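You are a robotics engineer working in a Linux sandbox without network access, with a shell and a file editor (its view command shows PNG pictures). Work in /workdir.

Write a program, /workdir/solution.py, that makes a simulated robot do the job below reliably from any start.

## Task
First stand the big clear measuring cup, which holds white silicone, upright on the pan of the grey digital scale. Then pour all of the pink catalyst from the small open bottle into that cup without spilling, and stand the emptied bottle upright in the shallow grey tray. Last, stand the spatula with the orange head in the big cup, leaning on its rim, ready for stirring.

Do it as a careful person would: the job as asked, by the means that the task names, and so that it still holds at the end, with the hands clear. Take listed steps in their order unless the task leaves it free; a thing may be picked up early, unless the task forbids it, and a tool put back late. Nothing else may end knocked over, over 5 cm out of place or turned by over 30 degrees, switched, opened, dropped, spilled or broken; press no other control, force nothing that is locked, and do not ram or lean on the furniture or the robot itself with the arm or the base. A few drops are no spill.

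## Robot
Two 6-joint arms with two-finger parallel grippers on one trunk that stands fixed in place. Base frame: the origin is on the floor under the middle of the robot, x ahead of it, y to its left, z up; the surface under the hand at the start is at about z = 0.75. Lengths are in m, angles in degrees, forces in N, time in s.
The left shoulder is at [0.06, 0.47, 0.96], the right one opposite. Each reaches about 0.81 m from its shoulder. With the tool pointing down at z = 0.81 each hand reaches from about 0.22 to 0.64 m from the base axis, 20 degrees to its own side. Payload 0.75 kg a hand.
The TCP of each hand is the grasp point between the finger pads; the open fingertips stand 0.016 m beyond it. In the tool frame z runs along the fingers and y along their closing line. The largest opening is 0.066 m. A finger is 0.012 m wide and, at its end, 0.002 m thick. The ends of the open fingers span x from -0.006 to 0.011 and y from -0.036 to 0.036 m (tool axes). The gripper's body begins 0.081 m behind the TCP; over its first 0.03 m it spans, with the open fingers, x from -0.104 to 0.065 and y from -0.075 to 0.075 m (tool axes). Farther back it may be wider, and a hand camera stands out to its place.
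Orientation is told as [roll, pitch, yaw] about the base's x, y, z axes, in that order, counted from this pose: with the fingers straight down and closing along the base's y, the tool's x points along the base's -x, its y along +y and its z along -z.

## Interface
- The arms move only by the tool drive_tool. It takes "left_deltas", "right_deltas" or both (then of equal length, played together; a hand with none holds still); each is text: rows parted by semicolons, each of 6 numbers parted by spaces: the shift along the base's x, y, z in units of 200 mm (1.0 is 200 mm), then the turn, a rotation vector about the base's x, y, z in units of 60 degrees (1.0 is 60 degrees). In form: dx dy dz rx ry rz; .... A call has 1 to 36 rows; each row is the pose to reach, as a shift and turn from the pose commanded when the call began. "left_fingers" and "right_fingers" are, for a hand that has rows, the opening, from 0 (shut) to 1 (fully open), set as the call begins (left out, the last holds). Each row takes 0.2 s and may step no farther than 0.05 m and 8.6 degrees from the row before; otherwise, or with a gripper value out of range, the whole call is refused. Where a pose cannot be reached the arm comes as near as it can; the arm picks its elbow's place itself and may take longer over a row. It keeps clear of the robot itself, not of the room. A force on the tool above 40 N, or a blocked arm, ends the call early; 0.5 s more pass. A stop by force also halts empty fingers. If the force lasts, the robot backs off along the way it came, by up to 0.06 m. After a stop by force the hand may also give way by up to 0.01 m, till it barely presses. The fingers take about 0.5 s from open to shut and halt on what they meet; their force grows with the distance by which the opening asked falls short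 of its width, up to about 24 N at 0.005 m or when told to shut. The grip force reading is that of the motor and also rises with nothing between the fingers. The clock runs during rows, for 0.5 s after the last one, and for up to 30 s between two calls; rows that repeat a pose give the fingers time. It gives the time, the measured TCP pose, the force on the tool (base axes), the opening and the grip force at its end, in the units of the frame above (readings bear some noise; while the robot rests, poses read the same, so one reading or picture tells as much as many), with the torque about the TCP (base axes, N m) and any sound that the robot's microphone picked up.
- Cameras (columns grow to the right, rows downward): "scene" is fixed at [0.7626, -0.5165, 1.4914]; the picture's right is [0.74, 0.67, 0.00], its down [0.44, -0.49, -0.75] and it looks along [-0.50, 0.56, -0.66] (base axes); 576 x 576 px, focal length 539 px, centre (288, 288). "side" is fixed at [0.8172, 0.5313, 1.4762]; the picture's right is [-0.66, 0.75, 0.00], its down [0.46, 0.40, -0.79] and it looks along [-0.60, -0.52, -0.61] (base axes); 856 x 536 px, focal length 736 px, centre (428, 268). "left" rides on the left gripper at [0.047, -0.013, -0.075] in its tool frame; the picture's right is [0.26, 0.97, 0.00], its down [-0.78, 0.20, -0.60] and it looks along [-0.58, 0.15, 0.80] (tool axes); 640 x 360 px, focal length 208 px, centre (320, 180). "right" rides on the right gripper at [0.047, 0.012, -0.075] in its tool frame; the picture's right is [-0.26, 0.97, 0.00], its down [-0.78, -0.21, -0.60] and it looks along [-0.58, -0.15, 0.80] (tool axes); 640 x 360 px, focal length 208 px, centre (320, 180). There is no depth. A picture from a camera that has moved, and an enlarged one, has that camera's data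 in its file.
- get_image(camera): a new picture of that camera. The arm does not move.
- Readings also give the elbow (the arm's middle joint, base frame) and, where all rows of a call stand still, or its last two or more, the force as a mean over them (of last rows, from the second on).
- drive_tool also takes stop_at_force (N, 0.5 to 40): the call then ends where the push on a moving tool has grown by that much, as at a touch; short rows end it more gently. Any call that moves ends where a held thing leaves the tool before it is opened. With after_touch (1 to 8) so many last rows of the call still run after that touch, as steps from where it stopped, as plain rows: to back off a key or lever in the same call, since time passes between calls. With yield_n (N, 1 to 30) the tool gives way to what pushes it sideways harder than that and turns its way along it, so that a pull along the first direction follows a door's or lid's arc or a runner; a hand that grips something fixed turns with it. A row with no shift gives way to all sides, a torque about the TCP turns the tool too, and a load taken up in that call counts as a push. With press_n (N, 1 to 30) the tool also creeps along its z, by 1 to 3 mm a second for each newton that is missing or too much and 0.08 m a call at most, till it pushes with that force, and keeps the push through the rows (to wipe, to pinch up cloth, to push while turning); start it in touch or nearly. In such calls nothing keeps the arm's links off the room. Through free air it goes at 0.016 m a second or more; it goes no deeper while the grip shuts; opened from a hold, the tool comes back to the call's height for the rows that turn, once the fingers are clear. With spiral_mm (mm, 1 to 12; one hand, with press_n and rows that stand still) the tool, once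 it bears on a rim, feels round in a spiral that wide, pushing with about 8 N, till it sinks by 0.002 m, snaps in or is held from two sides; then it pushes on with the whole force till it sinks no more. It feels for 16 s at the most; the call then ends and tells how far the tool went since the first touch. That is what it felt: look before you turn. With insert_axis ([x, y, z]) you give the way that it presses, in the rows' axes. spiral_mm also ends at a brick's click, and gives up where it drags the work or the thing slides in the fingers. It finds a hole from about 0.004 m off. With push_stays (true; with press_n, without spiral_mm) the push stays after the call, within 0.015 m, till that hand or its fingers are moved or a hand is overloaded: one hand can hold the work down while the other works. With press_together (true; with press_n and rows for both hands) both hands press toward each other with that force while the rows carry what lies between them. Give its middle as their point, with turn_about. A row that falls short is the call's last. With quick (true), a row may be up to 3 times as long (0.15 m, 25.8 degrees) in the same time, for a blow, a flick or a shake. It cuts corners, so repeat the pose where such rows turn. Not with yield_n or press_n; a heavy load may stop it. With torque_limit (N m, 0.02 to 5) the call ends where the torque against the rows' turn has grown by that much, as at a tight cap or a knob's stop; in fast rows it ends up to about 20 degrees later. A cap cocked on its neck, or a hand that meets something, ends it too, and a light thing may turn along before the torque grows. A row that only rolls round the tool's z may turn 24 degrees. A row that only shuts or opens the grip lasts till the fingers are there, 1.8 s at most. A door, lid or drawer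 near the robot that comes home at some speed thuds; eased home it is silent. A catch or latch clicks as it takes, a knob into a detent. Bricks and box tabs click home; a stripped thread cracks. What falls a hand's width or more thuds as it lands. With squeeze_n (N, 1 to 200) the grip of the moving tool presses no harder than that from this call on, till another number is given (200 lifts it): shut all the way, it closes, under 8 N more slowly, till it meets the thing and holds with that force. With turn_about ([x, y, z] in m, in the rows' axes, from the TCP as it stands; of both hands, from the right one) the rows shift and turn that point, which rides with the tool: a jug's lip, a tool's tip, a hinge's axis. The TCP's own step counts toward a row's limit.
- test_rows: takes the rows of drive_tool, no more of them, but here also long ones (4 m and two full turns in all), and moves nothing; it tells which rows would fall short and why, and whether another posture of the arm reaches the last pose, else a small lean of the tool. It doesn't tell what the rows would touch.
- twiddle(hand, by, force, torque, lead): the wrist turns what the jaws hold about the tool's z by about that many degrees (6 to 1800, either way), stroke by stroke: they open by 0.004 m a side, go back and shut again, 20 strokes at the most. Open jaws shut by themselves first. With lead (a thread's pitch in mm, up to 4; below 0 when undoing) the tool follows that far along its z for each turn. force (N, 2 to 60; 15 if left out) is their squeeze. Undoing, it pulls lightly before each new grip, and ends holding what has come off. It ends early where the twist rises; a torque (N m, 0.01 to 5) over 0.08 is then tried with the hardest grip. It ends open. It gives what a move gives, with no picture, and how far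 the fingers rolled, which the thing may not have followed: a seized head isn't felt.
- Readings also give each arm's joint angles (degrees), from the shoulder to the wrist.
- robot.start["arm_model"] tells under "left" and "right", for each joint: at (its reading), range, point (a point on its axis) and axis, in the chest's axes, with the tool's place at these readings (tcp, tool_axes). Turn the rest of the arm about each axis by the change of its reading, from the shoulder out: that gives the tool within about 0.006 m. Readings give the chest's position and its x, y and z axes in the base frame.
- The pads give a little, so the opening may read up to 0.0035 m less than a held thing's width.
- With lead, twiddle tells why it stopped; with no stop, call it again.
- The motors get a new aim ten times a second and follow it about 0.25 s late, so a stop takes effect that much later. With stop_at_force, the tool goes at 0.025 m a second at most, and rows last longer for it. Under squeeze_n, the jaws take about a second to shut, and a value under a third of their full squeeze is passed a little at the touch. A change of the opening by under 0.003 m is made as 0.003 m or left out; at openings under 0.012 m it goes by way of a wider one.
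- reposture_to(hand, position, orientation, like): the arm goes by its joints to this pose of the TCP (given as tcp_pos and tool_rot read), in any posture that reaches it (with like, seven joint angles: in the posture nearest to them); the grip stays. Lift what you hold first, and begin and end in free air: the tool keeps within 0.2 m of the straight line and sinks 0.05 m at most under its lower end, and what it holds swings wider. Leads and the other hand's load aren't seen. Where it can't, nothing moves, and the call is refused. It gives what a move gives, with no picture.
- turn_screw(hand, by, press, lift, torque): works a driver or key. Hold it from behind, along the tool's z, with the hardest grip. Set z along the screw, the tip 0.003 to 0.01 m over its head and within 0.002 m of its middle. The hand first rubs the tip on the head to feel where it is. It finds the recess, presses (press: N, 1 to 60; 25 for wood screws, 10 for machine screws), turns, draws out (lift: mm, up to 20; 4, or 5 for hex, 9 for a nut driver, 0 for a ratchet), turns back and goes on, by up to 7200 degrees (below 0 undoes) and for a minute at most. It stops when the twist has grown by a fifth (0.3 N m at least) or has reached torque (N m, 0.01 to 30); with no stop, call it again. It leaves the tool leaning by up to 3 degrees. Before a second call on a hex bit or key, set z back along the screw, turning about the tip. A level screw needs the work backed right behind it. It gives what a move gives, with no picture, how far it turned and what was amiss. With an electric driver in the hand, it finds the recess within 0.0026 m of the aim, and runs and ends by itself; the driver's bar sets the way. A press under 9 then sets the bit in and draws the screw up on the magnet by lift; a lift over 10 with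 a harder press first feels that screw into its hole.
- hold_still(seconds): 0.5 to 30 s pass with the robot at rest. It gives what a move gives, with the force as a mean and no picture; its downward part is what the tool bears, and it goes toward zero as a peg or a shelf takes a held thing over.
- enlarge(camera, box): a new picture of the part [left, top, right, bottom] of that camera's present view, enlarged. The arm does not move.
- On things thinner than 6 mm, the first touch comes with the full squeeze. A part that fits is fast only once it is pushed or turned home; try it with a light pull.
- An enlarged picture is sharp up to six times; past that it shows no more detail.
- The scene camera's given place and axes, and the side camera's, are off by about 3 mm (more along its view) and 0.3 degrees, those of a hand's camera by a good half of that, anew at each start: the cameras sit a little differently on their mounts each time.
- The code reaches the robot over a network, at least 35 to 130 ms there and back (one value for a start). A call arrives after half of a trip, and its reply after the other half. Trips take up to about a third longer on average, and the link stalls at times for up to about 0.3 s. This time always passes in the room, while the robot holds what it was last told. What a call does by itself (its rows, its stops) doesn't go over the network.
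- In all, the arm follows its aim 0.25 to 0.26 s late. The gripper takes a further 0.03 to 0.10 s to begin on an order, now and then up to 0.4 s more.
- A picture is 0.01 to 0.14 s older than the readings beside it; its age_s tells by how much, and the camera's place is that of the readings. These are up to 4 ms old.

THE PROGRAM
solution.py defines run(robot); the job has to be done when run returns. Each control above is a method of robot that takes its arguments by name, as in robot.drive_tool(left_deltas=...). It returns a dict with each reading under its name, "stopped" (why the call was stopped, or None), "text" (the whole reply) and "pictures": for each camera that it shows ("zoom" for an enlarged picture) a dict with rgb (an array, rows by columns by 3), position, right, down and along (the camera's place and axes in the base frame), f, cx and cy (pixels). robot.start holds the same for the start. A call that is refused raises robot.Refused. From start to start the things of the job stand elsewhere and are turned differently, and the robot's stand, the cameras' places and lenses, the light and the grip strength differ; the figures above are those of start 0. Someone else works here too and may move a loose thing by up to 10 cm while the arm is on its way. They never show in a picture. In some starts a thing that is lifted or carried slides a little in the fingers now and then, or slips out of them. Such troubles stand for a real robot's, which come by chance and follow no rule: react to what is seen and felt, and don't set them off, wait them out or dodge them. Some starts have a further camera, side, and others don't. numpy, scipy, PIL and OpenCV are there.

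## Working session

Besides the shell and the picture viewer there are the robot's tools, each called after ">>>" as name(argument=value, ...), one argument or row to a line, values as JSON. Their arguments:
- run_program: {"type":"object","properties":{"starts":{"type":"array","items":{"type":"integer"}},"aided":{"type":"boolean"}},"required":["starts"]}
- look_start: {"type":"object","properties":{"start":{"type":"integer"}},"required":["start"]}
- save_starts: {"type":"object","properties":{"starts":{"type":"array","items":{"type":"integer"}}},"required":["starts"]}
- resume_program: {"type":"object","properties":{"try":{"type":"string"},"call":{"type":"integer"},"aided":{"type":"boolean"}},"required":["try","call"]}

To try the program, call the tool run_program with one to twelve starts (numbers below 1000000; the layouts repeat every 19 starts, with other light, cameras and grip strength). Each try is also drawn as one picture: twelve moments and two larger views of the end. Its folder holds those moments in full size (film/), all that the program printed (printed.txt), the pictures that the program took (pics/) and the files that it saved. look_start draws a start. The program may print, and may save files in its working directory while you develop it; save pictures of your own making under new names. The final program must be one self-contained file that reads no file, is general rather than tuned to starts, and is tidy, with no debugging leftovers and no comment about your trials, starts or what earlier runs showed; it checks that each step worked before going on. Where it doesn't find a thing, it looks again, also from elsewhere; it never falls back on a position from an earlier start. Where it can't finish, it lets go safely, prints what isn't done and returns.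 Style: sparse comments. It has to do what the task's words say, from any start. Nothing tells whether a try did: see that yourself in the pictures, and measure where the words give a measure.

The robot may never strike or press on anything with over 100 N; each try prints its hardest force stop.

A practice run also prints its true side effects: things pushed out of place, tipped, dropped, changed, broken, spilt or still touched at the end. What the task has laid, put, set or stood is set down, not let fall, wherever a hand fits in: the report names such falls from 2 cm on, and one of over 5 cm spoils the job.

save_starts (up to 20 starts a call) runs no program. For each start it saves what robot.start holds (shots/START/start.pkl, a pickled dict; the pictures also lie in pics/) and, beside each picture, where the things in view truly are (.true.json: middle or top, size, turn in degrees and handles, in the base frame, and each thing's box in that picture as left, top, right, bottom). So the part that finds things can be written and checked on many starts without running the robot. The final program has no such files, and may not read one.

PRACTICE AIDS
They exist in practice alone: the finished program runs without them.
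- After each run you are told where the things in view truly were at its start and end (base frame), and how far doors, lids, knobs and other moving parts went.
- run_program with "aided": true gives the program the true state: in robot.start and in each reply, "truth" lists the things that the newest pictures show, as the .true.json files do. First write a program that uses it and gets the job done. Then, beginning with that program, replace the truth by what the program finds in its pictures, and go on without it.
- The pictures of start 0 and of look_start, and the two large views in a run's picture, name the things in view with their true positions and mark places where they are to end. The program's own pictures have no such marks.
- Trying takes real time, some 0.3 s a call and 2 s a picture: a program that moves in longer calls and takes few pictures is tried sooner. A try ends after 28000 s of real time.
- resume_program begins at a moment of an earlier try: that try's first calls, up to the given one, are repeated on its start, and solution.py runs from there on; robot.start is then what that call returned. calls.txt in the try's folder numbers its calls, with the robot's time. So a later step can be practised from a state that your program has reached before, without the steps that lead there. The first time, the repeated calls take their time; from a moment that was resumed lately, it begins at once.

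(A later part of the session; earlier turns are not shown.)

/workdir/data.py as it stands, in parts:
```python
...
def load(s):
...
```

```bash
cd /workdir && ls -la . src runs && cat src/a_head.py && cat src/b_vision.py
```

```text
.:
total 72
drwxr-xr-x  8 agent agent 4096 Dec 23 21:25 .
drwxr-xr-x 22 root  root  4096 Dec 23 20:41 ..
-rw-r--r--  1 agent agent 1412 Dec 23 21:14 cstat.py
-rw-r--r--  1 agent agent  462 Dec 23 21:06 data.py
-rw-r--r--  1 agent agent  145 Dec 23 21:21 lastlog.sh
drwxr-xr-x  2 agent agent 4096 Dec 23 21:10 my
drwxr-xr-x  2 agent agent 4096 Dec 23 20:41 pics
drwxr-xr-x 12 agent agent 4096 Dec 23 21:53 runs
drwxr-xr-x 61 agent agent 4096 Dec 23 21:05 shots
-rw-r--r--  1 agent agent  653 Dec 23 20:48 show_truth.py
-rw-r--r--  1 agent agent 6272 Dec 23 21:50 solution.py
drwxr-xr-x  2 agent agent 4096 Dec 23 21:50 src
drwxr-xr-x  3 agent agent 4096 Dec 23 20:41 start0
-rw-r--r--  1 agent agent 1544 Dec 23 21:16 t_global.py
-rw-r--r--  1 agent agent  982 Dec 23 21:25 t_hand.py
-rw-r--r--  1 agent agent 1784 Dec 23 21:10 util.py
-rw-r--r--  1 agent agent  812 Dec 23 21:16 vt.py

runs:
total 48
drwxr-xr-x 12 agent agent 4096 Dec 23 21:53 .
drwxr-xr-x  8 agent agent 4096 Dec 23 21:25 ..
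drwxr-xr-x  4 agent agent 4096 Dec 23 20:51 002_start0
drwxr-xr-x  4 agent agent 4096 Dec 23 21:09 005_start0
drwxr-xr-x  4 agent agent 4096 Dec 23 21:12 006_start0
drwxr-xr-x  4 agent agent 4096 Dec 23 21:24 007_start0
drwxr-xr-x  4 agent agent 4096 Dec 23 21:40 008_start0
drwxr-xr-x  4 agent agent 4096 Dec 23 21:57 009_start1
drwxr-xr-x  4 agent agent 4096 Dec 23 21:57 009_start1018
drwxr-xr-x  4 agent agent 4096 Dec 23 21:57 009_start23
drwxr-xr-x  4 agent agent 4096 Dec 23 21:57 009_start27
drwxr-xr-x  4 agent agent 4096 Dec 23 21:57 009_start32

src:
total 56
drwxr-xr-x 2 agent agent  4096 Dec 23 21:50 .
drwxr-xr-x 8 agent agent  4096 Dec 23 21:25 ..
-rw-r--r-- 1 agent agent  1085 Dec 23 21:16 a_head.py
-rw-r--r-- 1 agent agent 13301 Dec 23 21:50 b_vision.py
-rw-r--r-- 1 agent agent  1871 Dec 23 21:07 e1.py
-rw-r--r-- 1 agent agent  1911 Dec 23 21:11 e2.py
-rw-r--r-- 1 agent agent  1722 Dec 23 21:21 e3.py
-rw-r--r-- 1 agent agent  1676 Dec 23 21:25 e4.py
-rw-r--r-- 1 agent agent  1430 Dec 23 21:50 e5.py
-rw-r--r-- 1 agent agent  4842 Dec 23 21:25 m0.py
"""Cup onto the scale, catalyst into the cup, bottle into the tray, spatula into the cup."""
from collections import namedtuple

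import cv2
import numpy as np
from scipy import ndimage
from scipy.spatial.transform import Rotation

X, Y, Z = np.eye(3)
FINGERS_DOWN = np.diag([-1.0, 1.0, -1.0])
TABLE = 0.75

CUP_HEIGHT, CUP_RIM, CUP_FOOT, SILICONE = 0.122, 0.0475, 0.037, 0.046
BOTTLE_HEIGHT, BOTTLE_RADIUS, MOUTH_RADIUS = 0.108, 0.0225, 0.009
PAN_HEIGHT, TRAY_HEIGHT, TRAY_FLOOR = 0.025, 0.022, 0.003
SPATULA_LENGTH, HEAD_LENGTH = 0.22, 0.08

Pose = namedtuple("Pose", "p R")


class Trouble(Exception):
    """The job cannot be carried on."""


def turn(axis, degrees):
    return Rotation.from_rotvec(np.radians(degrees) * np.asarray(axis, float)).as_matrix()


def unit(v):
    return v / np.linalg.norm(v)


def flat(v):
    return np.array([v[0], v[1], 0.0])


def bearing(v):
    return np.degrees(np.arctan2(v[1], v[0]))


def wrap(degrees):
    return (degrees + 180) % 360 - 180


def angle_between(a, b):
    return np.degrees(np.arccos(np.clip(unit(a) @ unit(b), -1, 1)))


# ---------------------------------------------------------------- shapes

PINK, ORANGE, TEAL, CREAM, SLATE, HIDDEN = range(6)


class Sketch:
    """Edges and colour probes of a thing, in its own frame (origin under its middle)."""

    def __init__(self):
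        self.edges, self.probes = [], []

    def curve(self, points, weight, one_sided=False):
        """A one-sided curve is seen only from the right of the way it runs."""
        points = np.asarray(points, float)
        steps = np.diff(points, axis=0)
        steps /= np.linalg.norm(steps, axis=1, keepdims=True)
        share = np.full(len(steps), weight / len(steps))
        self.edges.append(np.c_[(points[1:] + points[:-1]) / 2, steps, share, one_sided * np.cross(steps, Z)])

    def line(self, start, end, weight, count=8):
        self.curve(np.linspace(start, end, count + 1), weight)

    def arc(self, radius, z, weight, half=180, count=48):
        self.curve(ring(radius, z, np.linspace(-half, half, count + 1)), weight)

    def rectangle(self, x, length, width, corner, z, weight, one_sided=False):
        points = []
        for k, (sx, sy) in enumerate([(1, 1), (-1, 1), (-1, -1), (1, -1)]):
            middle = [x + sx * (length / 2 - corner), sy * (width / 2 - corner), 0]
            points += list(middle + ring(corner, z, 90 * k + np.array([0, 30, 60, 90])))
        points = np.array(points + points[:1])
        along = np.r_[0, np.cumsum(np.linalg.norm(np.diff(points, axis=0), axis=1))]
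        even = np.linspace(0, along[-1], 65)
        self.curve(np.array([np.interp(even, along, c) for c in points.T]).T, weight, one_sided)

    def colour(self, layer, points, weight):
        points = np.asarray(points, float)
        self.probes.append(np.c_[points, np.tile([layer, weight / len(points)], (len(points), 1))])

    def done(self):
        self.edges = np.vstack(self.edges).astype(np.float32)
        self.probes = np.vstack(self.probes).astype(np.float32)
        return self


def ring(radius, z, degrees=np.arange(0, 360, 45)):
    a = np.radians(degrees)
    return np.c_[radius * np.cos(a), radius * np.sin(a), np.full(len(a), z)]


def patch(xs, ys, z):
    return [(x, y, z) for x in xs for y in ys]


def cup_radius(z):
    return CUP_FOOT + 0.0085 * z / CUP_HEIGHT


def outline_angle(radius, distance):
    return np.degrees(np.arccos(min(radius / max(distance, 1e-6), 1)))


def cup_sketch(distance):
    """Round things are sketched as seen from their +x side, this far from their axis."""
    s = Sketch()
    s.arc(CUP_RIM, CUP_HEIGHT - 0.0015, 0.45)
    s.arc(cup_radius(SILICONE) - 0.0005, SILICONE, 0.3, count=36)
    if distance > 0.15:
        half = outline_angle(CUP_FOOT, distance)
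        s.arc(CUP_FOOT, 0, 0.13, half - 10, 14)
        for side in (-half, half):
            s.line(*(ring(cup_radius(z), z, [side])[0] for z in (0.005, 0.1)), 0.06)
    s.colour(CREAM, np.r_[ring(0.012, SILICONE), ring(0.028, SILICONE)], 0.3)
    s.colour(CREAM, ring(0.06, SILICONE, [60, 90, 120, -60, -90, -120]), -0.3)
    return s.done()


def bottle_sketch(distance):
    s = Sketch()
    half = outline_angle(BOTTLE_RADIUS, distance)
    s.arc(BOTTLE_RADIUS - 0.0005, 0.0005, 0.25, half - 10, 16)
    s.arc(0.0125, 0.092, 0.2, count=20)
    for side in (-half, half):
        s.line(*(ring(BOTTLE_RADIUS, z, [side])[0] for z in (0.004, 0.07)), 0.225, 14)
        s.line(*(ring(MOUTH_RADIUS, z, [side])[0] for z in (0.095, 0.107)), 0.05, 4)
    liquid = np.vstack([ring(0.019, z, [-50, 0, 50]) for z in (0.005, 0.02, 0.035)] + [ring(0.012, 0.05)])
    s.colour(PINK, liquid, 0.5)
    s.colour(PINK, patch([0], [-0.036, 0.036], 0.05) + patch([0], [-0.036, 0.036], 0.02)
             + patch([0.032], [-0.012, 0.012], 0), -0.5)
    return s.done()


def scale_sketch(_):
    """The origin is under the middle of the pan; the keys lie toward -x."""
    s = Sketch()
    s.rectangle(0, 0.137, 0.14, 0.02, PAN_HEIGHT, 0.6)
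    s.rectangle(-0.022, 0.185, 0.145, 0.022, 0.02, 0.3)
    for y in (-0.047, 0.047):
        s.curve(ring(0.008, 0.022, np.linspace(0, 360, 9)) + [-0.091, y, 0], 0.05)
    s.colour(SLATE, patch([-0.055, 0, 0.055], [-0.055, 0, 0.055], PAN_HEIGHT), 0.5)
    s.colour(SLATE, patch([-0.09, 0.11], [-0.02, 0.02], 0.02) + patch([0], [-0.11, 0.11], 0.02), -0.5)
    return s.done()


def tray_sketch(_):
    s = Sketch()
    s.rectangle(0, 0.178, 0.108, 0.009, TRAY_HEIGHT, 0.7)
    s.rectangle(0, 0.18, 0.11, 0.01, 0, 0.7, one_sided=True)
    floor = patch([-0.06, 0, 0.06], [-0.025, 0.025], TRAY_FLOOR)
    s.colour(SLATE, floor, -0.3)
    return s.done()


def spatula_sketch(_):
    """The head lies toward +x."""
    s = Sketch()
    tip, neck, z = SPATULA_LENGTH / 2, SPATULA_LENGTH / 2 - HEAD_LENGTH, 0.005
    for side in (-1, 1):
        s.line([-tip, side * 0.0075, z], [neck, side * 0.0075, z], 0.22, 16)
        s.line([neck, side * 0.007, z], [neck + 0.02, side * 0.017, z], 0.06, 3)
        s.line([neck + 0.02, side * 0.017, z], [tip, side * 0.017, z], 0.12, 8)
    s.line([tip, -0.013, z], [tip, 0.013, z], 0.12, 5)
    s.line([-tip, -0.005, z], [-tip, 0.005, z], 0.04, 2)
    s.line([neck, -0.005, z], [neck, 0.005, z], 0.04, 2)
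    s.colour(ORANGE, patch(np.linspace(neck + 0.02, tip - 0.006, 5), [-0.009, 0.009], z), 0.5)
    s.colour(TEAL, patch(np.linspace(0.006 - tip, neck - 0.006, 10), [0], z), 0.5)
    return s.done()


Thing = namedtuple("Thing", "name sketch turns size height enough")
CUP = Thing("cup", cup_sketch, 0, 0.09, CUP_HEIGHT, 0.4)
BOTTLE = Thing("bottle", bottle_sketch, 0, 0.075, BOTTLE_HEIGHT, 0.4)
SCALE = Thing("scale", scale_sketch, 360, 0.15, PAN_HEIGHT, 0.4)
TRAY = Thing("tray", tray_sketch, 180, 0.125, TRAY_HEIGHT, 0.4)
SPATULA = Thing("spatula", spatula_sketch, 360, 0.135, 0.008, 0.4)


# ---------------------------------------------------------------- pictures

def ramp(x, low, high):
    return np.clip((x - low) / (high - low), 0, 1)


class View:
    """A picture turned into maps of edge direction and colour, with its camera."""

    def __init__(self, picture):
        self.eye = np.array(picture["position"], float)
        self.axes = np.array([picture[k] for k in ("right", "down", "along")], float)
        self.f, self.centre = picture["f"], np.array([picture["cx"], picture["cy"]])
        self.rgb = np.asarray(picture["rgb"])
        self.size = np.array(self.rgb.shape[1::-1])
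        lab = cv2.GaussianBlur(self.white_balanced_lab(), (0, 0), 0.7)
        self.colours = self.colour_maps(lab)
        self.edges = self.edge_maps(lab) * (1 - self.colours[..., HIDDEN, None])
        self.blurred = {}

    def white_balanced_lab(self):
        rgb = self.rgb.astype(np.float32) / 255
        top, low = rgb.max(2), rgb.min(2)
        pale = (top - low < 0.2 * top) & (top < 0.99) & (top > 0.35)
        if pale.sum() > 100:
            pale &= top >= np.percentile(top[pale], 40)
            rgb = np.clip(0.8 * rgb / np.median(rgb[pale], axis=0), 0, 1)
        return cv2.cvtColor(rgb.astype(np.float32), cv2.COLOR_RGB2Lab)

    @staticmethod
    def colour_maps(lab):
        light, a, b = np.moveaxis(lab, 2, 0)
        chroma, hue = np.hypot(a, b), np.degrees(np.arctan2(b, a))

        def near(middle, width):
            return ramp(np.abs(wrap(hue - middle)), width + 8, width)

        dark = ((light < 36) & (chroma < 8)).astype(np.uint8)
        dark = cv2.morphologyEx(dark, cv2.MORPH_OPEN, np.ones((7, 7), np.uint8))
        return np.dstack([
            near(30, 11) * ramp(chroma, 6, 16),
            near(57, 7) * ramp(chroma, 22, 34),
            near(-150, 14) * ramp(chroma, 4, 10),
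            near(92, 30) * ramp(b, 1.5, 5) * ramp(chroma, 16, 12) * ramp(light, 55, 65),
            near(-98, 22) * ramp(chroma, 2.5, 5) * ramp(chroma, 16, 12) * ramp(light, 76, 68),
            cv2.dilate(dark, np.ones((7, 7), np.uint8)),
        ]).astype(np.float32)

    @staticmethod
    def edge_maps(lab):
        """Twice the edge's direction as a vector, whose length saturates above the grain."""
        gx = cv2.Sobel(lab, cv2.CV_32F, 1, 0, scale=0.125)
        gy = cv2.Sobel(lab, cv2.CV_32F, 0, 1, scale=0.125)
        xx, yy, xy = (gx * gx).sum(2), (gy * gy).sum(2), (gx * gy).sum(2)
        grain = max(5 * np.percentile(xx + yy, 35), 0.3)
        return np.dstack([xx - yy, 2 * xy]) / (xx + yy + grain)[..., None]

    def project(self, points):
        q = (points - self.eye) @ self.axes.T
        return self.centre + self.f * q[..., :2] / np.maximum(q[..., 2:], 1e-3)

    def pixels(self, metres, point):
        return metres * self.f / max((point - self.eye) @ self.axes[2], 0.03)

    def sample(self, blur, points):
        """Edge and colour maps at points given in the camera's axes."""
        blur = round(2 ** (round(2 * np.log2(max(blur, 0.7))) / 2), 1)
        if blur not in self.blurred:
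            self.blurred[blur] = cv2.GaussianBlur(np.dstack([self.edges, self.colours]), (0, 0), blur)
        depth = np.maximum(points[..., 2], 1e-3)
        u, v = (np.float32(self.centre[k] - 0.5 + self.f * points[..., k] / depth) for k in (0, 1))
        return cv2.remap(self.blurred[blur], u, v, cv2.INTER_LINEAR)

    def match(self, thing, ps, Rs, blur, sketch):
        """How well the thing fits the picture in each of these poses."""
        if not thing.turns:
            local = np.einsum("kji,kj->ki", Rs, self.eye - ps)
            Rs = Rs @ Rotation.from_euler("z", np.arctan2(local[:, 1:2], local[:, :1])).as_matrix()
        M = np.float32(self.axes @ Rs).transpose(0, 2, 1)
        origin = np.float32((ps - self.eye) @ self.axes.T)[:, None]
        points, along = sketch.edges[:, :3] @ M + origin, sketch.edges[:, 3:6] @ M
        du, dv = (along[..., k] * points[..., 2] - points[..., k] * along[..., 2] for k in (0, 1))
        maps = self.sample(blur, points)
        fit = (maps[..., 0] * (dv * dv - du * du) - maps[..., 1] * 2 * du * dv) / (du * du + dv * dv + 1e-12)
        if sketch.edges[:, 7:].any():
            fit *= ((sketch.edges[:, 7:] @ M) * points).sum(2) <= 0
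        maps = self.sample(blur, sketch.probes[:, :3] @ M + origin)
        colours = maps[:, np.arange(len(sketch.probes)), 2 + sketch.probes[:, 3].astype(int)]
        return fit @ sketch.edges[:, 6] * max(blur / 2, 1) ** 0.5 + colours @ sketch.probes[:, 4]

    def sketch(self, thing, pose):
        return thing.sketch(np.linalg.norm((pose.R.T @ (self.eye - pose.p))[:2]))

    def share_seen(self, thing, pose):
        edges = self.sketch(thing, pose).edges
        uv = self.project(pose.p + edges[:, :3] @ pose.R.T).astype(int)
        inside = np.all((uv >= 0) & (uv < self.size), axis=1)
        clear = 1 - self.colours[uv[inside, 1], uv[inside, 0], HIDDEN]
        return clear @ edges[inside, 6] / edges[:, 6].sum()

    def search(self, thing, z, keep=4):
        """The likeliest poses of the thing anywhere on the table."""
        step = 0.012 if thing.turns else 0.006
        xs, ys = np.meshgrid(np.arange(0.18, 0.76, step), np.arange(-0.66, 0.66, step))
        ps = np.c_[xs.ravel(), ys.ravel(), np.full(xs.size, z)]
        middle = np.array([0.45, 0, z])
        sketch, blur = thing.sketch(0.5), self.pixels(0.45 * step, middle)
        turns = [turn(Z, yaw) for yaw in np.arange(0, max(thing.turns, 1), 10)]
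        scores = np.array([self.match(thing, ps, np.tile(R, (len(ps), 1, 1)), blur, sketch) for R in turns])
        best = scores.max(0).reshape(xs.shape)
        peaks = np.flatnonzero(best == ndimage.maximum_filter(best, int(0.05 / step)))
        peaks = peaks[np.argsort(-best.ravel()[peaks])[:keep]]
        return [Pose(ps[k], turns[scores[:, k].argmax()]) for k in peaks]

    def fit(self, thing, guess, shift, twist, pivot=None, tries=300):
        """The best pose near the guess, and its score.

        shift (m) and twist (degrees) say how far off it may be along and about each base axis.
        """
        rng = np.random.default_rng(0)
        spread = np.r_[np.ones(3) * shift, np.radians(np.ones(3) * twist)]
        pivot = guess.p if pivot is None else pivot
        sketch = self.sketch(thing, guess)
        middle = guess.p + guess.R[:, 2] * thing.height / 2
        reach = spread[:3].max() + spread[3:].max() * max(np.linalg.norm(middle - pivot), 0.05)
        blurs = np.geomspace(np.clip(self.pixels(0.4 * reach, middle), 1.5, 11), 1, 12)

        def poses(samples):
            turns = Rotation.from_rotvec(samples[:, 3:] * spread[3:]).as_matrix()
            return pivot + turns @ (guess.p - pivot) + samples[:, :3] * spread[:3], turns @ guess.R

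        mean, root = np.zeros(6), np.eye(6)
        for k, blur in enumerate([*blurs, 1, 1, 1]):
            samples = mean + rng.standard_normal((tries * (4 if k == 0 else 1), 6)) @ root.T
            scores = self.match(thing, *poses(samples), blur, sketch) - 0.004 * (samples ** 2).sum(1)
            elite = samples[np.argsort(-scores)[:tries // 10]]
            mean = elite.mean(0)
            root = np.linalg.cholesky(1.2 * np.cov(elite.T) + 0.15 * root @ root.T + 1e-7 * np.eye(6))
        ps, Rs = poses(mean[None])
        return Pose(ps[0], Rs[0]), self.match(thing, ps, Rs, 1, sketch)[0]

    def fit_on_table(self, thing, guess, shift=0.007):
        return self.fit(thing, guess, [shift, shift, 0], [0, 0, 5 if thing.turns else 0], tries=120)
```

```bash
cd /workdir && cat src/m0.py && cat src/e5.py && cat vt.py util.py data.py t_global.py t_hand.py lastlog.sh
```

```text
import numpy as np, pickle
from scipy.spatial.transform import Rotation as Rot
np.set_printoptions(suppress=True,linewidth=200,precision=4)
UP=np.array([0,0,1.])
DOWN=np.diag([-1.,1,-1])
def rot(axis,deg): return Rot.from_rotvec(np.radians(deg)*np.asarray(axis,float)).as_matrix()
def unit(v): return np.asarray(v,float)/np.linalg.norm(v)
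class Arm:
    def __init__(s,robot,side,log):
        s.robot,s.side,s.log=robot,side,log
        s.shoulder=np.array([.06,.47 if side=='left' else -.47,.96])
        s.read(robot.start)
        s.cp,s.cR=s.p.copy(),DOWN.copy()
    def read(s,r):
        s.last=r
        s.p=np.array(r[s.side+'_tcp_pos'])
        s.R=Rot.from_euler('xyz',r[s.side+'_tool_rot'],degrees=True).as_matrix()@DOWN
        s.width=r[s.side+'_gripper_width']; s.q=np.array(r[s.side+'_joint angles'])
    def heading(s,p): return np.degrees(np.arctan2(p[1]-s.shoulder[1],p[0]-s.shoulder[0]))
    def frame(s,p,pitch,roll):
        return rot(UP,s.heading(p))@rot([0,1,0],pitch-90)@DOWN@rot(UP,roll)
    def angles(s,p,R):
        M=rot(UP,-s.heading(p))@R
        pitch=np.degrees(np.arctan2(-M[2,2],M[0,2]))
        N=(rot([0,1,0],pitch-90)@DOWN).T@M
        return pitch,np.degrees(np.arctan2(N[1,0],N[0,0]))
    def follow(s,poses,tag='',**kw):
        for k in range(0,len(poses),36):
            part=poses[k:k+36]
            rows=[np.r_[(p-s.cp)/.2,Rot.from_matrix(R@s.cR.T).as_rotvec(degrees=True)/60] for p,R in part]
            if 'fingers' in kw: kw[s.side+'_fingers']=kw.pop('fingers')
            r=s.robot.drive_tool(**{s.side+'_deltas':'; '.join(' '.join(f'{v:.5f}' for v in row) for row in rows)},**kw)
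            s.read(r); s.cp,s.cR=part[-1]
            e=Rot.from_matrix(s.R@s.cR.T).as_rotvec(degrees=True)
            print(tag,s.side,'t',r['t'],'p',s.p,'err',((s.p-s.cp)*1000).round(1),e.round(1),'F',r[s.side+'_contact_force'],'w',s.width,r[s.side+'_finger_force'],'q',s.q,r['stopped'],{k:v for k,v in r.items() if not any(x in k for x in ('left','right','chest','truth','pictures','text','stopped')) and k!='t'})
            s.log.append((tag,s.side,s.cp,s.cR,{k:v for k,v in r.items() if k!='pictures'}))
            if r['stopped']:
                s.cp,s.cR=s.p.copy(),s.R.copy(); return r
        return r
    def go(s,p,pitch=None,roll=None,step=.03,turn=7,tag='',**kw):
        p=np.array(p,float); p0=s.cp; a0=np.array(s.angles(p0,s.cR))
        a1=np.array([a0[0] if pitch is None else pitch,a0[1] if roll is None else roll])
        sw=abs(s.heading(p)-s.heading(p0))
        n=int(np.ceil(max(np.linalg.norm(p-p0)/step,(np.linalg.norm(a1-a0)+sw)/turn,1)*1.5))+1
        u=np.arange(1,n+1)/n; u=u*u*(3-2*u)
        return s.follow([(p0+(p-p0)*t,s.frame(p0+(p-p0)*t,*(a0+(a1-a0)*t))) for t in u],tag=tag,**kw)
    def grip(s,f,n=5,**kw): return s.follow([(s.cp,s.cR)]*n,tag='grip',fingers=f,**kw)
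def proj(p,X):
    d=np.asarray(X,float)-p['position']; z=d@p['along']
    return np.array([p['cx']+p['f']*(d@p['right'])/z,p['cy']+p['f']*(d@p['down'])/z]), z
class Exp:
    def __init__(s,robot):
        s.robot=robot; s.log=[]; s.L=Arm(robot,'left',s.log); s.R=Arm(robot,'right',s.log); s.n=0; s.cams={}
        s.tr={}; s.upd(robot.start)
    def cam(s,c):
        if c not in s.cams:
            if c in s.robot.start['pictures']: s.cams[c]=s.robot.start['pictures'][c]
            else:
                r=s.robot.get_image(camera=c); s.n+=1; s.cams[c]=r['pictures'][c]; s.upd(r)
        return s.cams[c]
    def upd(s,r):
        for t in r.get('truth',[]): s.tr[t['name']]=t
    def snap(s,tag,cam,at=None,half=.15):
        if at is None: r=s.robot.get_image(camera=cam)
        else:
            p=s.cam(cam); uv,z=proj(p,at); h=half*p['f']/z; H,W=p['rgb'].shape[:2]
            u=np.clip(uv[0],h,W-h); v=np.clip(uv[1],h,H-h)
            r=s.robot.enlarge(camera=cam,box=[int(u-h),int(v-h),int(u+h),int(v+h)])
        s.upd(r); s.n+=1
        print('PIC',s.n,tag,cam,[(t['name'],t['centre'],t['tilt']) for t in r.get('truth',[]) if t['name'] in ('big measuring cup','catalyst bottle','mixing spatula')])
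        s.log.append(('pic',tag,s.n,cam,(s.L.p,s.L.R,s.L.q),(s.R.p,s.R.R,s.R.q),r.get('truth')))
    def done(s): pickle.dump(s.log,open('log.pkl','wb'))
def euler(R): return [float(v) for v in Rot.from_matrix(R@DOWN.T).as_euler('xyz',degrees=True)]
def _jump(s,p,pitch,roll):
    p=np.array(p,float); M=s.frame(p,pitch,roll)
    r=s.robot.reposture_to(hand=s.side,position=[float(v) for v in p],orientation=euler(M),like=[float(v) for v in s.q])
    s.read(r); s.cp,s.cR=p,M; print('jump',s.side,r['t'],s.p,s.q,r['stopped'])
def _to(s,p,pitch=None,roll=None,n=3,tol=.002,tag='',**kw):
    p=np.array(p,float)
    s.go(p,pitch,roll,tag=tag,**kw)
    for k in range(n):
        e=p-s.p
        if np.abs(e).max()<tol: break
        s.go(s.cp+e,tag=tag+'+')
Arm.jump=_jump; Arm.to=_to
def run(robot):
    E=Exp(robot); L,R=E.L,E.R
    try:
        R.jump([.30,-.40,1.1],90,0); L.jump([.3,.45,1.1],90,0)
        for cam in ('scene','side'):
            E.snap('all',cam)
            for n,h in (('big measuring cup',.09),('catalyst bottle',.075),('drying tray',.125),('mixing spatula',.135),('digital scale',.14)):
                if n in E.tr: E.snap('zoom '+n,cam,E.tr[n]['centre'],h)
        def P(A,r,hd,z): return np.array([A.shoulder[0]+r*np.cos(np.radians(hd)),A.shoulder[1]+r*np.sin(np.radians(hd)),z])
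        for r,hd,z,pitch,roll in [(.35,35,1.0,90,0),(.45,55,1.0,90,0),(.45,55,1.0,90,-90),(.45,50,1.0,90,90),(.5,45,1.0,90,160),(.4,50,1.0,90,-160),(.55,55,.98,90,0),
              (.55,58,.98,65,0),(.4,55,.98,65,0),(.36,55,.96,50,0),(.5,58,.96,50,0),(.5,58,.96,40,-50),(.5,55,.98,25,-110),(.55,58,.98,15,-165),(.65,55,1.0,15,-165),(.45,55,1.0,10,-165),(.45,55,1.0,10,165),(.65,55,1.0,10,165),(.5,62,.98,25,100),(.36,60,.9,28,0),(.36,60,.86,28,0)]:
            R.go(P(R,r,hd,z),pitch,roll,tag='cal',step=.04,turn=8); E.snap('cal','right')
        R.go(P(R,.36,60,1.0),40,0); R.go([.30,-.40,1.1],90,0)
        for r,hd,z,pitch,roll in [(.35,-35,1.0,90,0),(.45,-50,1.0,90,0),(.45,-50,1.0,85,90),(.35,-25,1.0,85,90),(.55,-50,.98,85,90),(.5,-45,1.0,90,-90),(.5,-50,1.0,60,0),(.45,-50,1.0,10,165)]:
            L.go(P(L,r,hd,z),pitch,roll,tag='cal',step=.04,turn=8); E.snap('cal','left')
    finally: E.done()
import sys,time
exec(open('/workdir/src/a_head.py').read()); exec(open('/workdir/src/b_vision.py').read())
import util
from data import *
NAMES={'cup':'big measuring cup','bottle':'catalyst bottle','scale':'digital scale','tray':'drying tray','spatula':'mixing spatula'}
def true_pose(thing,th):
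    t=th[NAMES[thing.name]]
    R=turn(Z,t['yaw']+(90 if thing is SCALE else 0))
    p=np.array([*t['centre'][:2],t['foot_top_z'][0]])
    if thing is SCALE: p=p+R@[.022,0,0]
    return Pose(p,R)
def draw(view,thing,pose,im=None,col=(255,0,0),k=1):
    im=view.rgb.copy() if im is None else im
    sk=view.sketch(thing,pose); R=pose.R
    if not thing.turns: R=R@turn(Z,bearing(R.T@(view.eye-pose.p)))
    for u,v in view.project(pose.p+sk.edges[:,:3]@R.T): cv2.circle(im,(int(u*k),int(v*k)),1,col,-1)
    return im
import json,cv2,numpy as np
def loadpic(path):
    p=json.load(open(path.replace('.png','')+'.json'))
    for k in ('position','right','down','along'): p[k]=np.array(p[k])
    p['rgb']=cv2.imread(path.replace('.png','')+'.png')[:,:,::-1].copy()
    return p
def proj(p,X):
    d=np.asarray(X,float)-p['position']
    z=d@p['along']
    return np.stack([p['cx']+p['f']*(d@p['right'])/z,p['cy']+p['f']*(d@p['down'])/z],-1)
def ortho(p,c,z,half,res):
    n=int(2*half/res)
    g=(np.arange(n)-n/2)*res
    X=np.stack(np.broadcast_arrays(c[0]+g[None,:],c[1]-g[:,None],z),-1)
    uv=(proj(p,X)-0.5).astype(np.float32)
    return cv2.remap(p['rgb'],uv[...,0],uv[...,1],cv2.INTER_LINEAR)
def upright(p,c,half,res):
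    n=int(2*half/res)
    g=(np.arange(n)-n/2)*res
    v=np.array(c)-p['position']; v[2]=0; v/=np.linalg.norm(v); s=np.array([v[1],-v[0],0])
    X=np.array(c)+g[None,:,None]*s-g[:,None,None]*np.array([0,0,1.])
    uv=(proj(p,X)-0.5).astype(np.float32)
    return cv2.remap(p['rgb'],uv[...,0],uv[...,1],cv2.INTER_LINEAR)
def grid(im,step):
    im=im.copy(); n=im.shape[0]
    for k in range(-20,21):
        q=int(n/2+k*step)
        if 0<=q<n:
            col=(255,0,0) if k==0 else (0,0,255) if k%5==0 else (0,160,0)
            im[q,::4]=col; im[::4,q]=col
    return im
def save(name,ims,cols=3):
    h=max(i.shape[0] for i in ims); w=max(i.shape[1] for i in ims)
    ims=[np.pad(i,((0,h-i.shape[0]),(0,w-i.shape[1]),(0,0))) for i in ims]
    while len(ims)%cols: ims.append(ims[0]*0)
    cv2.imwrite('/workdir/my/'+name+'.png',np.vstack([np.hstack(ims[k:k+cols]) for k in range(0,len(ims),cols)])[:,:,::-1])
import glob
def runpics(run):
    fs=sorted(f for f in glob.glob(f'/workdir/runs/{run}/pics/*.png') if not f.split('/')[-1].startswith('000'))
    return [None]+fs
import json,glob,pickle,os
import numpy as np
STARTS=sorted(int(s) for s in os.listdir('/workdir/shots'))
def load(s):
    d=pickle.load(open(f'/workdir/shots/{s}/start.pkl','rb'))
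    th={}; boxes={}
    for f in glob.glob(f'/workdir/shots/{s}/pics/*.true.json'):
        cam=f.split('_')[-1].split('.')[0]
        for t in json.load(open(f))['things']:
            th[t['name']]=t
            if 'box' in t: boxes[cam,t['name']]=t['box']
    return d,th,boxes
from vt import *
from multiprocessing import Pool
cv2.setNumThreads(1)
def one(s):
    d,th,b=load(s); out=[]
    for cam in ('scene','side'):
        v=View(d['pictures'][cam])
        for thing in (CUP,BOTTLE,SCALE,TRAY,SPATULA):
            if NAMES[thing.name] not in th: continue
            t0=time.time(); T=true_pose(thing,th)
            c=[v.fit_on_table(thing,g) for g in v.search(thing,TABLE)]
            good=[(sc,p) for p,sc in c if np.linalg.norm(p.p-T.p)<.025]; bad=[(sc,p) for p,sc in c if np.linalg.norm(p.p-T.p)>=.025]
            g=max(good,key=lambda x:x[0]) if good else None; w=max(bad,key=lambda x:x[0]) if bad else (0,T)
            out.append((s,cam,thing.name,g[0] if g else 0,w[0],(g[1].p-T.p)[:2] if g else [np.nan]*2,wrap(bearing(g[1].R[:,0])-bearing(T.R[:,0])) if g else 0,v.share_seen(thing,T),w[1].p[:2],time.time()-t0))
    return out
if __name__=='__main__':
    with Pool(2) as P: R=sum(P.map(one,STARTS),[])
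    np.set_printoptions(precision=3,suppress=True,linewidth=200)
    for n in NAMES:
        r=[x for x in R if x[2]==n]
        e=np.array([x[5] for x in r])*1000
        print(n,'good',np.percentile([x[3] for x in r],[0,5,25,50,100]),'bad',np.percentile([x[4] for x in r],[50,95,100]),'err mean',np.nanmean(e,0),'|e|',np.nanpercentile(np.linalg.norm(e,axis=1),[50,90,100]),'t',np.mean([x[9] for x in r]))
        for x in r:
            if x[3]<x[4]+.08 or (n in('scale','spatula') and abs(x[6])>5): print('    ',x[0],x[1],round(x[3],2),round(x[4],2),'yaw',round(x[6]),'seen',round(x[7],2),x[8])
from vt import *
import pickle
np.set_printoptions(precision=1,suppress=True,linewidth=200)
run=sys.argv[1]; F=util.runpics(run); L=pickle.load(open(f'runs/{run}/log.pkl','rb'))
ims=[]; th={}
for e in L:
    if e[0]!='pic': continue
    _,tag,n,cam,l,r,tr=e
    for t in tr: th[t['name']]=t
    if cam not in('left','right') or (len(sys.argv)>2 and sys.argv[2] not in tag): continue
    thing={'cup':CUP,'bottle':BOTTLE,'spatula':SPATULA,'tray':TRAY}.get(tag.split()[0])
    if thing is None: continue
    v=View(util.loadpic(F[n])); tcp,R,q=l if cam=='left' else r
    T=true_pose(thing,th); t0=time.time()
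    P,sc=v.fit(thing,T,.008,3,pivot=tcp)
    mid=lambda P:P.p+P.R[:,2]*thing.height/2
    print(n,tag,'score %.2f seen %.2f'%(sc,v.share_seen(thing,P)),'shift',(mid(P)-mid(T))*1000,'tilt',np.degrees(P.R[:2,2]),'in tool',R.T@(mid(P)-tcp)*1000,R.T@P.R[:,2]*57.3,'%.2fs'%(time.time()-t0))
    ims.append(draw(v,thing,P,draw(v,thing,T,col=(0,0,255))))
util.save('z',ims[-9:],3)
d=${1:-$(ls -d /workdir/runs/* | tail -1)}; cut -c1-${2:-230} $d/printed.txt | sed 's/big measuring //; s/catalyst //; s/mixing //; s/None {}//'
```

```bash
cd /workdir && (python t_global.py > my/global2.txt 2>&1 &) ; python - <<'E'
import pickle,json
from data import *
d,th,b=load(1)
import pprint
pprint.pprint(d['arm_model']['right'],width=200,compact=True)
print(list(th))
L=pickle.load(open('runs/009_start1/log.pkl','rb'))
for e in L:
    if e[0]=='pic' and e[2] in (1,14): print(e[:4],e[4],e[5],[t['name'] for t in e[6]])
print(th['drying tray']); print(th['mixing spatula']); print(th['catalyst bottle'])
E
```

```text
{'at': [61.13, 26.78, 0.0, 40.63, 0.13, 113.42, 61.11],
 'axis': [[0.0, 0.0, 1.0], [-0.8757, 0.4828, 0.0], [0.0, 0.0, 0.0], [-0.8757, 0.4828, 0.0], [0.4458, 0.8085, 0.3841], [-0.8761, 0.4821, 0.002], [-0.0088, -0.0118, -0.9999]],
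 'point': [[0.06, -0.47, -0.0481], [0.06, -0.47, 0.0], [0.06, -0.47, 0.0], [0.1509, -0.3051, 0.241], [0.2401, -0.1434, 0.3178], [0.2847, -0.0625, 0.3562], [0.2837, -0.0637, 0.2515]],
 'range': [[-175.0, 175.0], [-104.0, 70.0], [0.0, 0.0], [2.0, 178.0], [-175.0, 175.0], [-105.0, 126.0], [-175.0, 175.0]],
 'slides': [False, False, False, False, False, False, False],
 'tcp': [0.283, -0.0649, 0.1565],
 'tool_axes': [[-1.0, -0.0005, 0.008], [-0.0006, 0.9999, -0.0118], [-0.008, -0.0118, -0.9999]]}
['big measuring cup', 'scale pan', 'catalyst bottle', 'drying tray', 'mixing spatula', 'scale power key', 'scale tare key', 'digital scale', 'silicone can cap']
('pic', 'all', 1, 'scene') (array([0.3029, 0.4489, 1.0952]), array([[-0.99604788,  0.08545928, -0.02419377],
       [ 0.08539143,  0.99634014,  0.00382587],
       [ 0.02443218,  0.00174481, -0.99969997]]), array([ 5.100e+00, -2.050e+01,  0.000e+00,  1.042e+02, -1.000e-01,
        9.770e+01,  1.000e-01])) (array([ 0.3027, -0.3979,  1.0949]), array([[-0.96049235, -0.2773552 , -0.02298989],
       [-0.27723187,  0.96076587, -0.00845227],
       [ 0.02443218, -0.00174481, -0.99969997]]), array([ 1.660e+01, -1.880e+01,  0.000e+00,  1.028e+02, -1.000e-01,
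        9.750e+01,  4.000e-01])) ['big measuring cup', 'scale pan', 'catalyst bottle', 'drying tray', 'mixing spatula', 'hot glue stick', 'silicone can cap', 'hot glue stick', 'used stick with cured rubber on it', 'small measuring cup', 'can of silicone', 'scale power key']
('pic', 'cal', 14, 'right') (array([0.3029, 0.4489, 1.0952]), array([[-0.99604788,  0.08545928, -0.02419377],
       [ 0.08539143,  0.99634014,  0.00382587],
       [ 0.02443218,  0.00174481, -0.99969997]]), array([ 5.100e+00, -2.050e+01,  0.000e+00,  1.042e+02, -1.000e-01,
        9.770e+01,  1.000e-01])) (array([ 0.3167, -0.1044,  0.9941]), array([[-0.5763612 , -0.81715946, -0.00762801],
       [-0.81704409,  0.57640904, -0.0138412 ],
       [ 0.01570732, -0.00174511, -0.99987511]]), array([55. , 18.5,  0. , 77.6, -0.1, 84.8,  0.2])) ['big measuring cup', 'scale pan', 'catalyst bottle', 'drying tray', 'mixing spatula', 'scale tare key', 'digital scale', 'silicone can cap', 'scale power key', 'catalyst bottle cap', 'can of silicone']
{'name': 'drying tray', 'centre': [0.29, -0.08, 0.761], 'size': [0.18, 0.11, 0.022], 'yaw': -90.0, 'tilt': 0, 'foot_top_z': [0.75, 0.772], 'box': [98, 0, 219, 70]}
{'name': 'mixing spatula', 'centre': [0.314, -0.274, 0.754], 'size': [0.22, 0.034, 0.008], 'yaw': -136.0, 'tilt': 0, 'foot_top_z': [0.75, 0.758], 'box': [37, 0, 112, 69]}
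{'name': 'catalyst bottle', 'centre': [0.414, -0.042, 0.804], 'size': [0.045, 0.045, 0.108], 'yaw': 171.0, 'tilt': 0, 'foot_top_z': [0.75, 0.858], 'box': [159, 87, 206, 120]}
```

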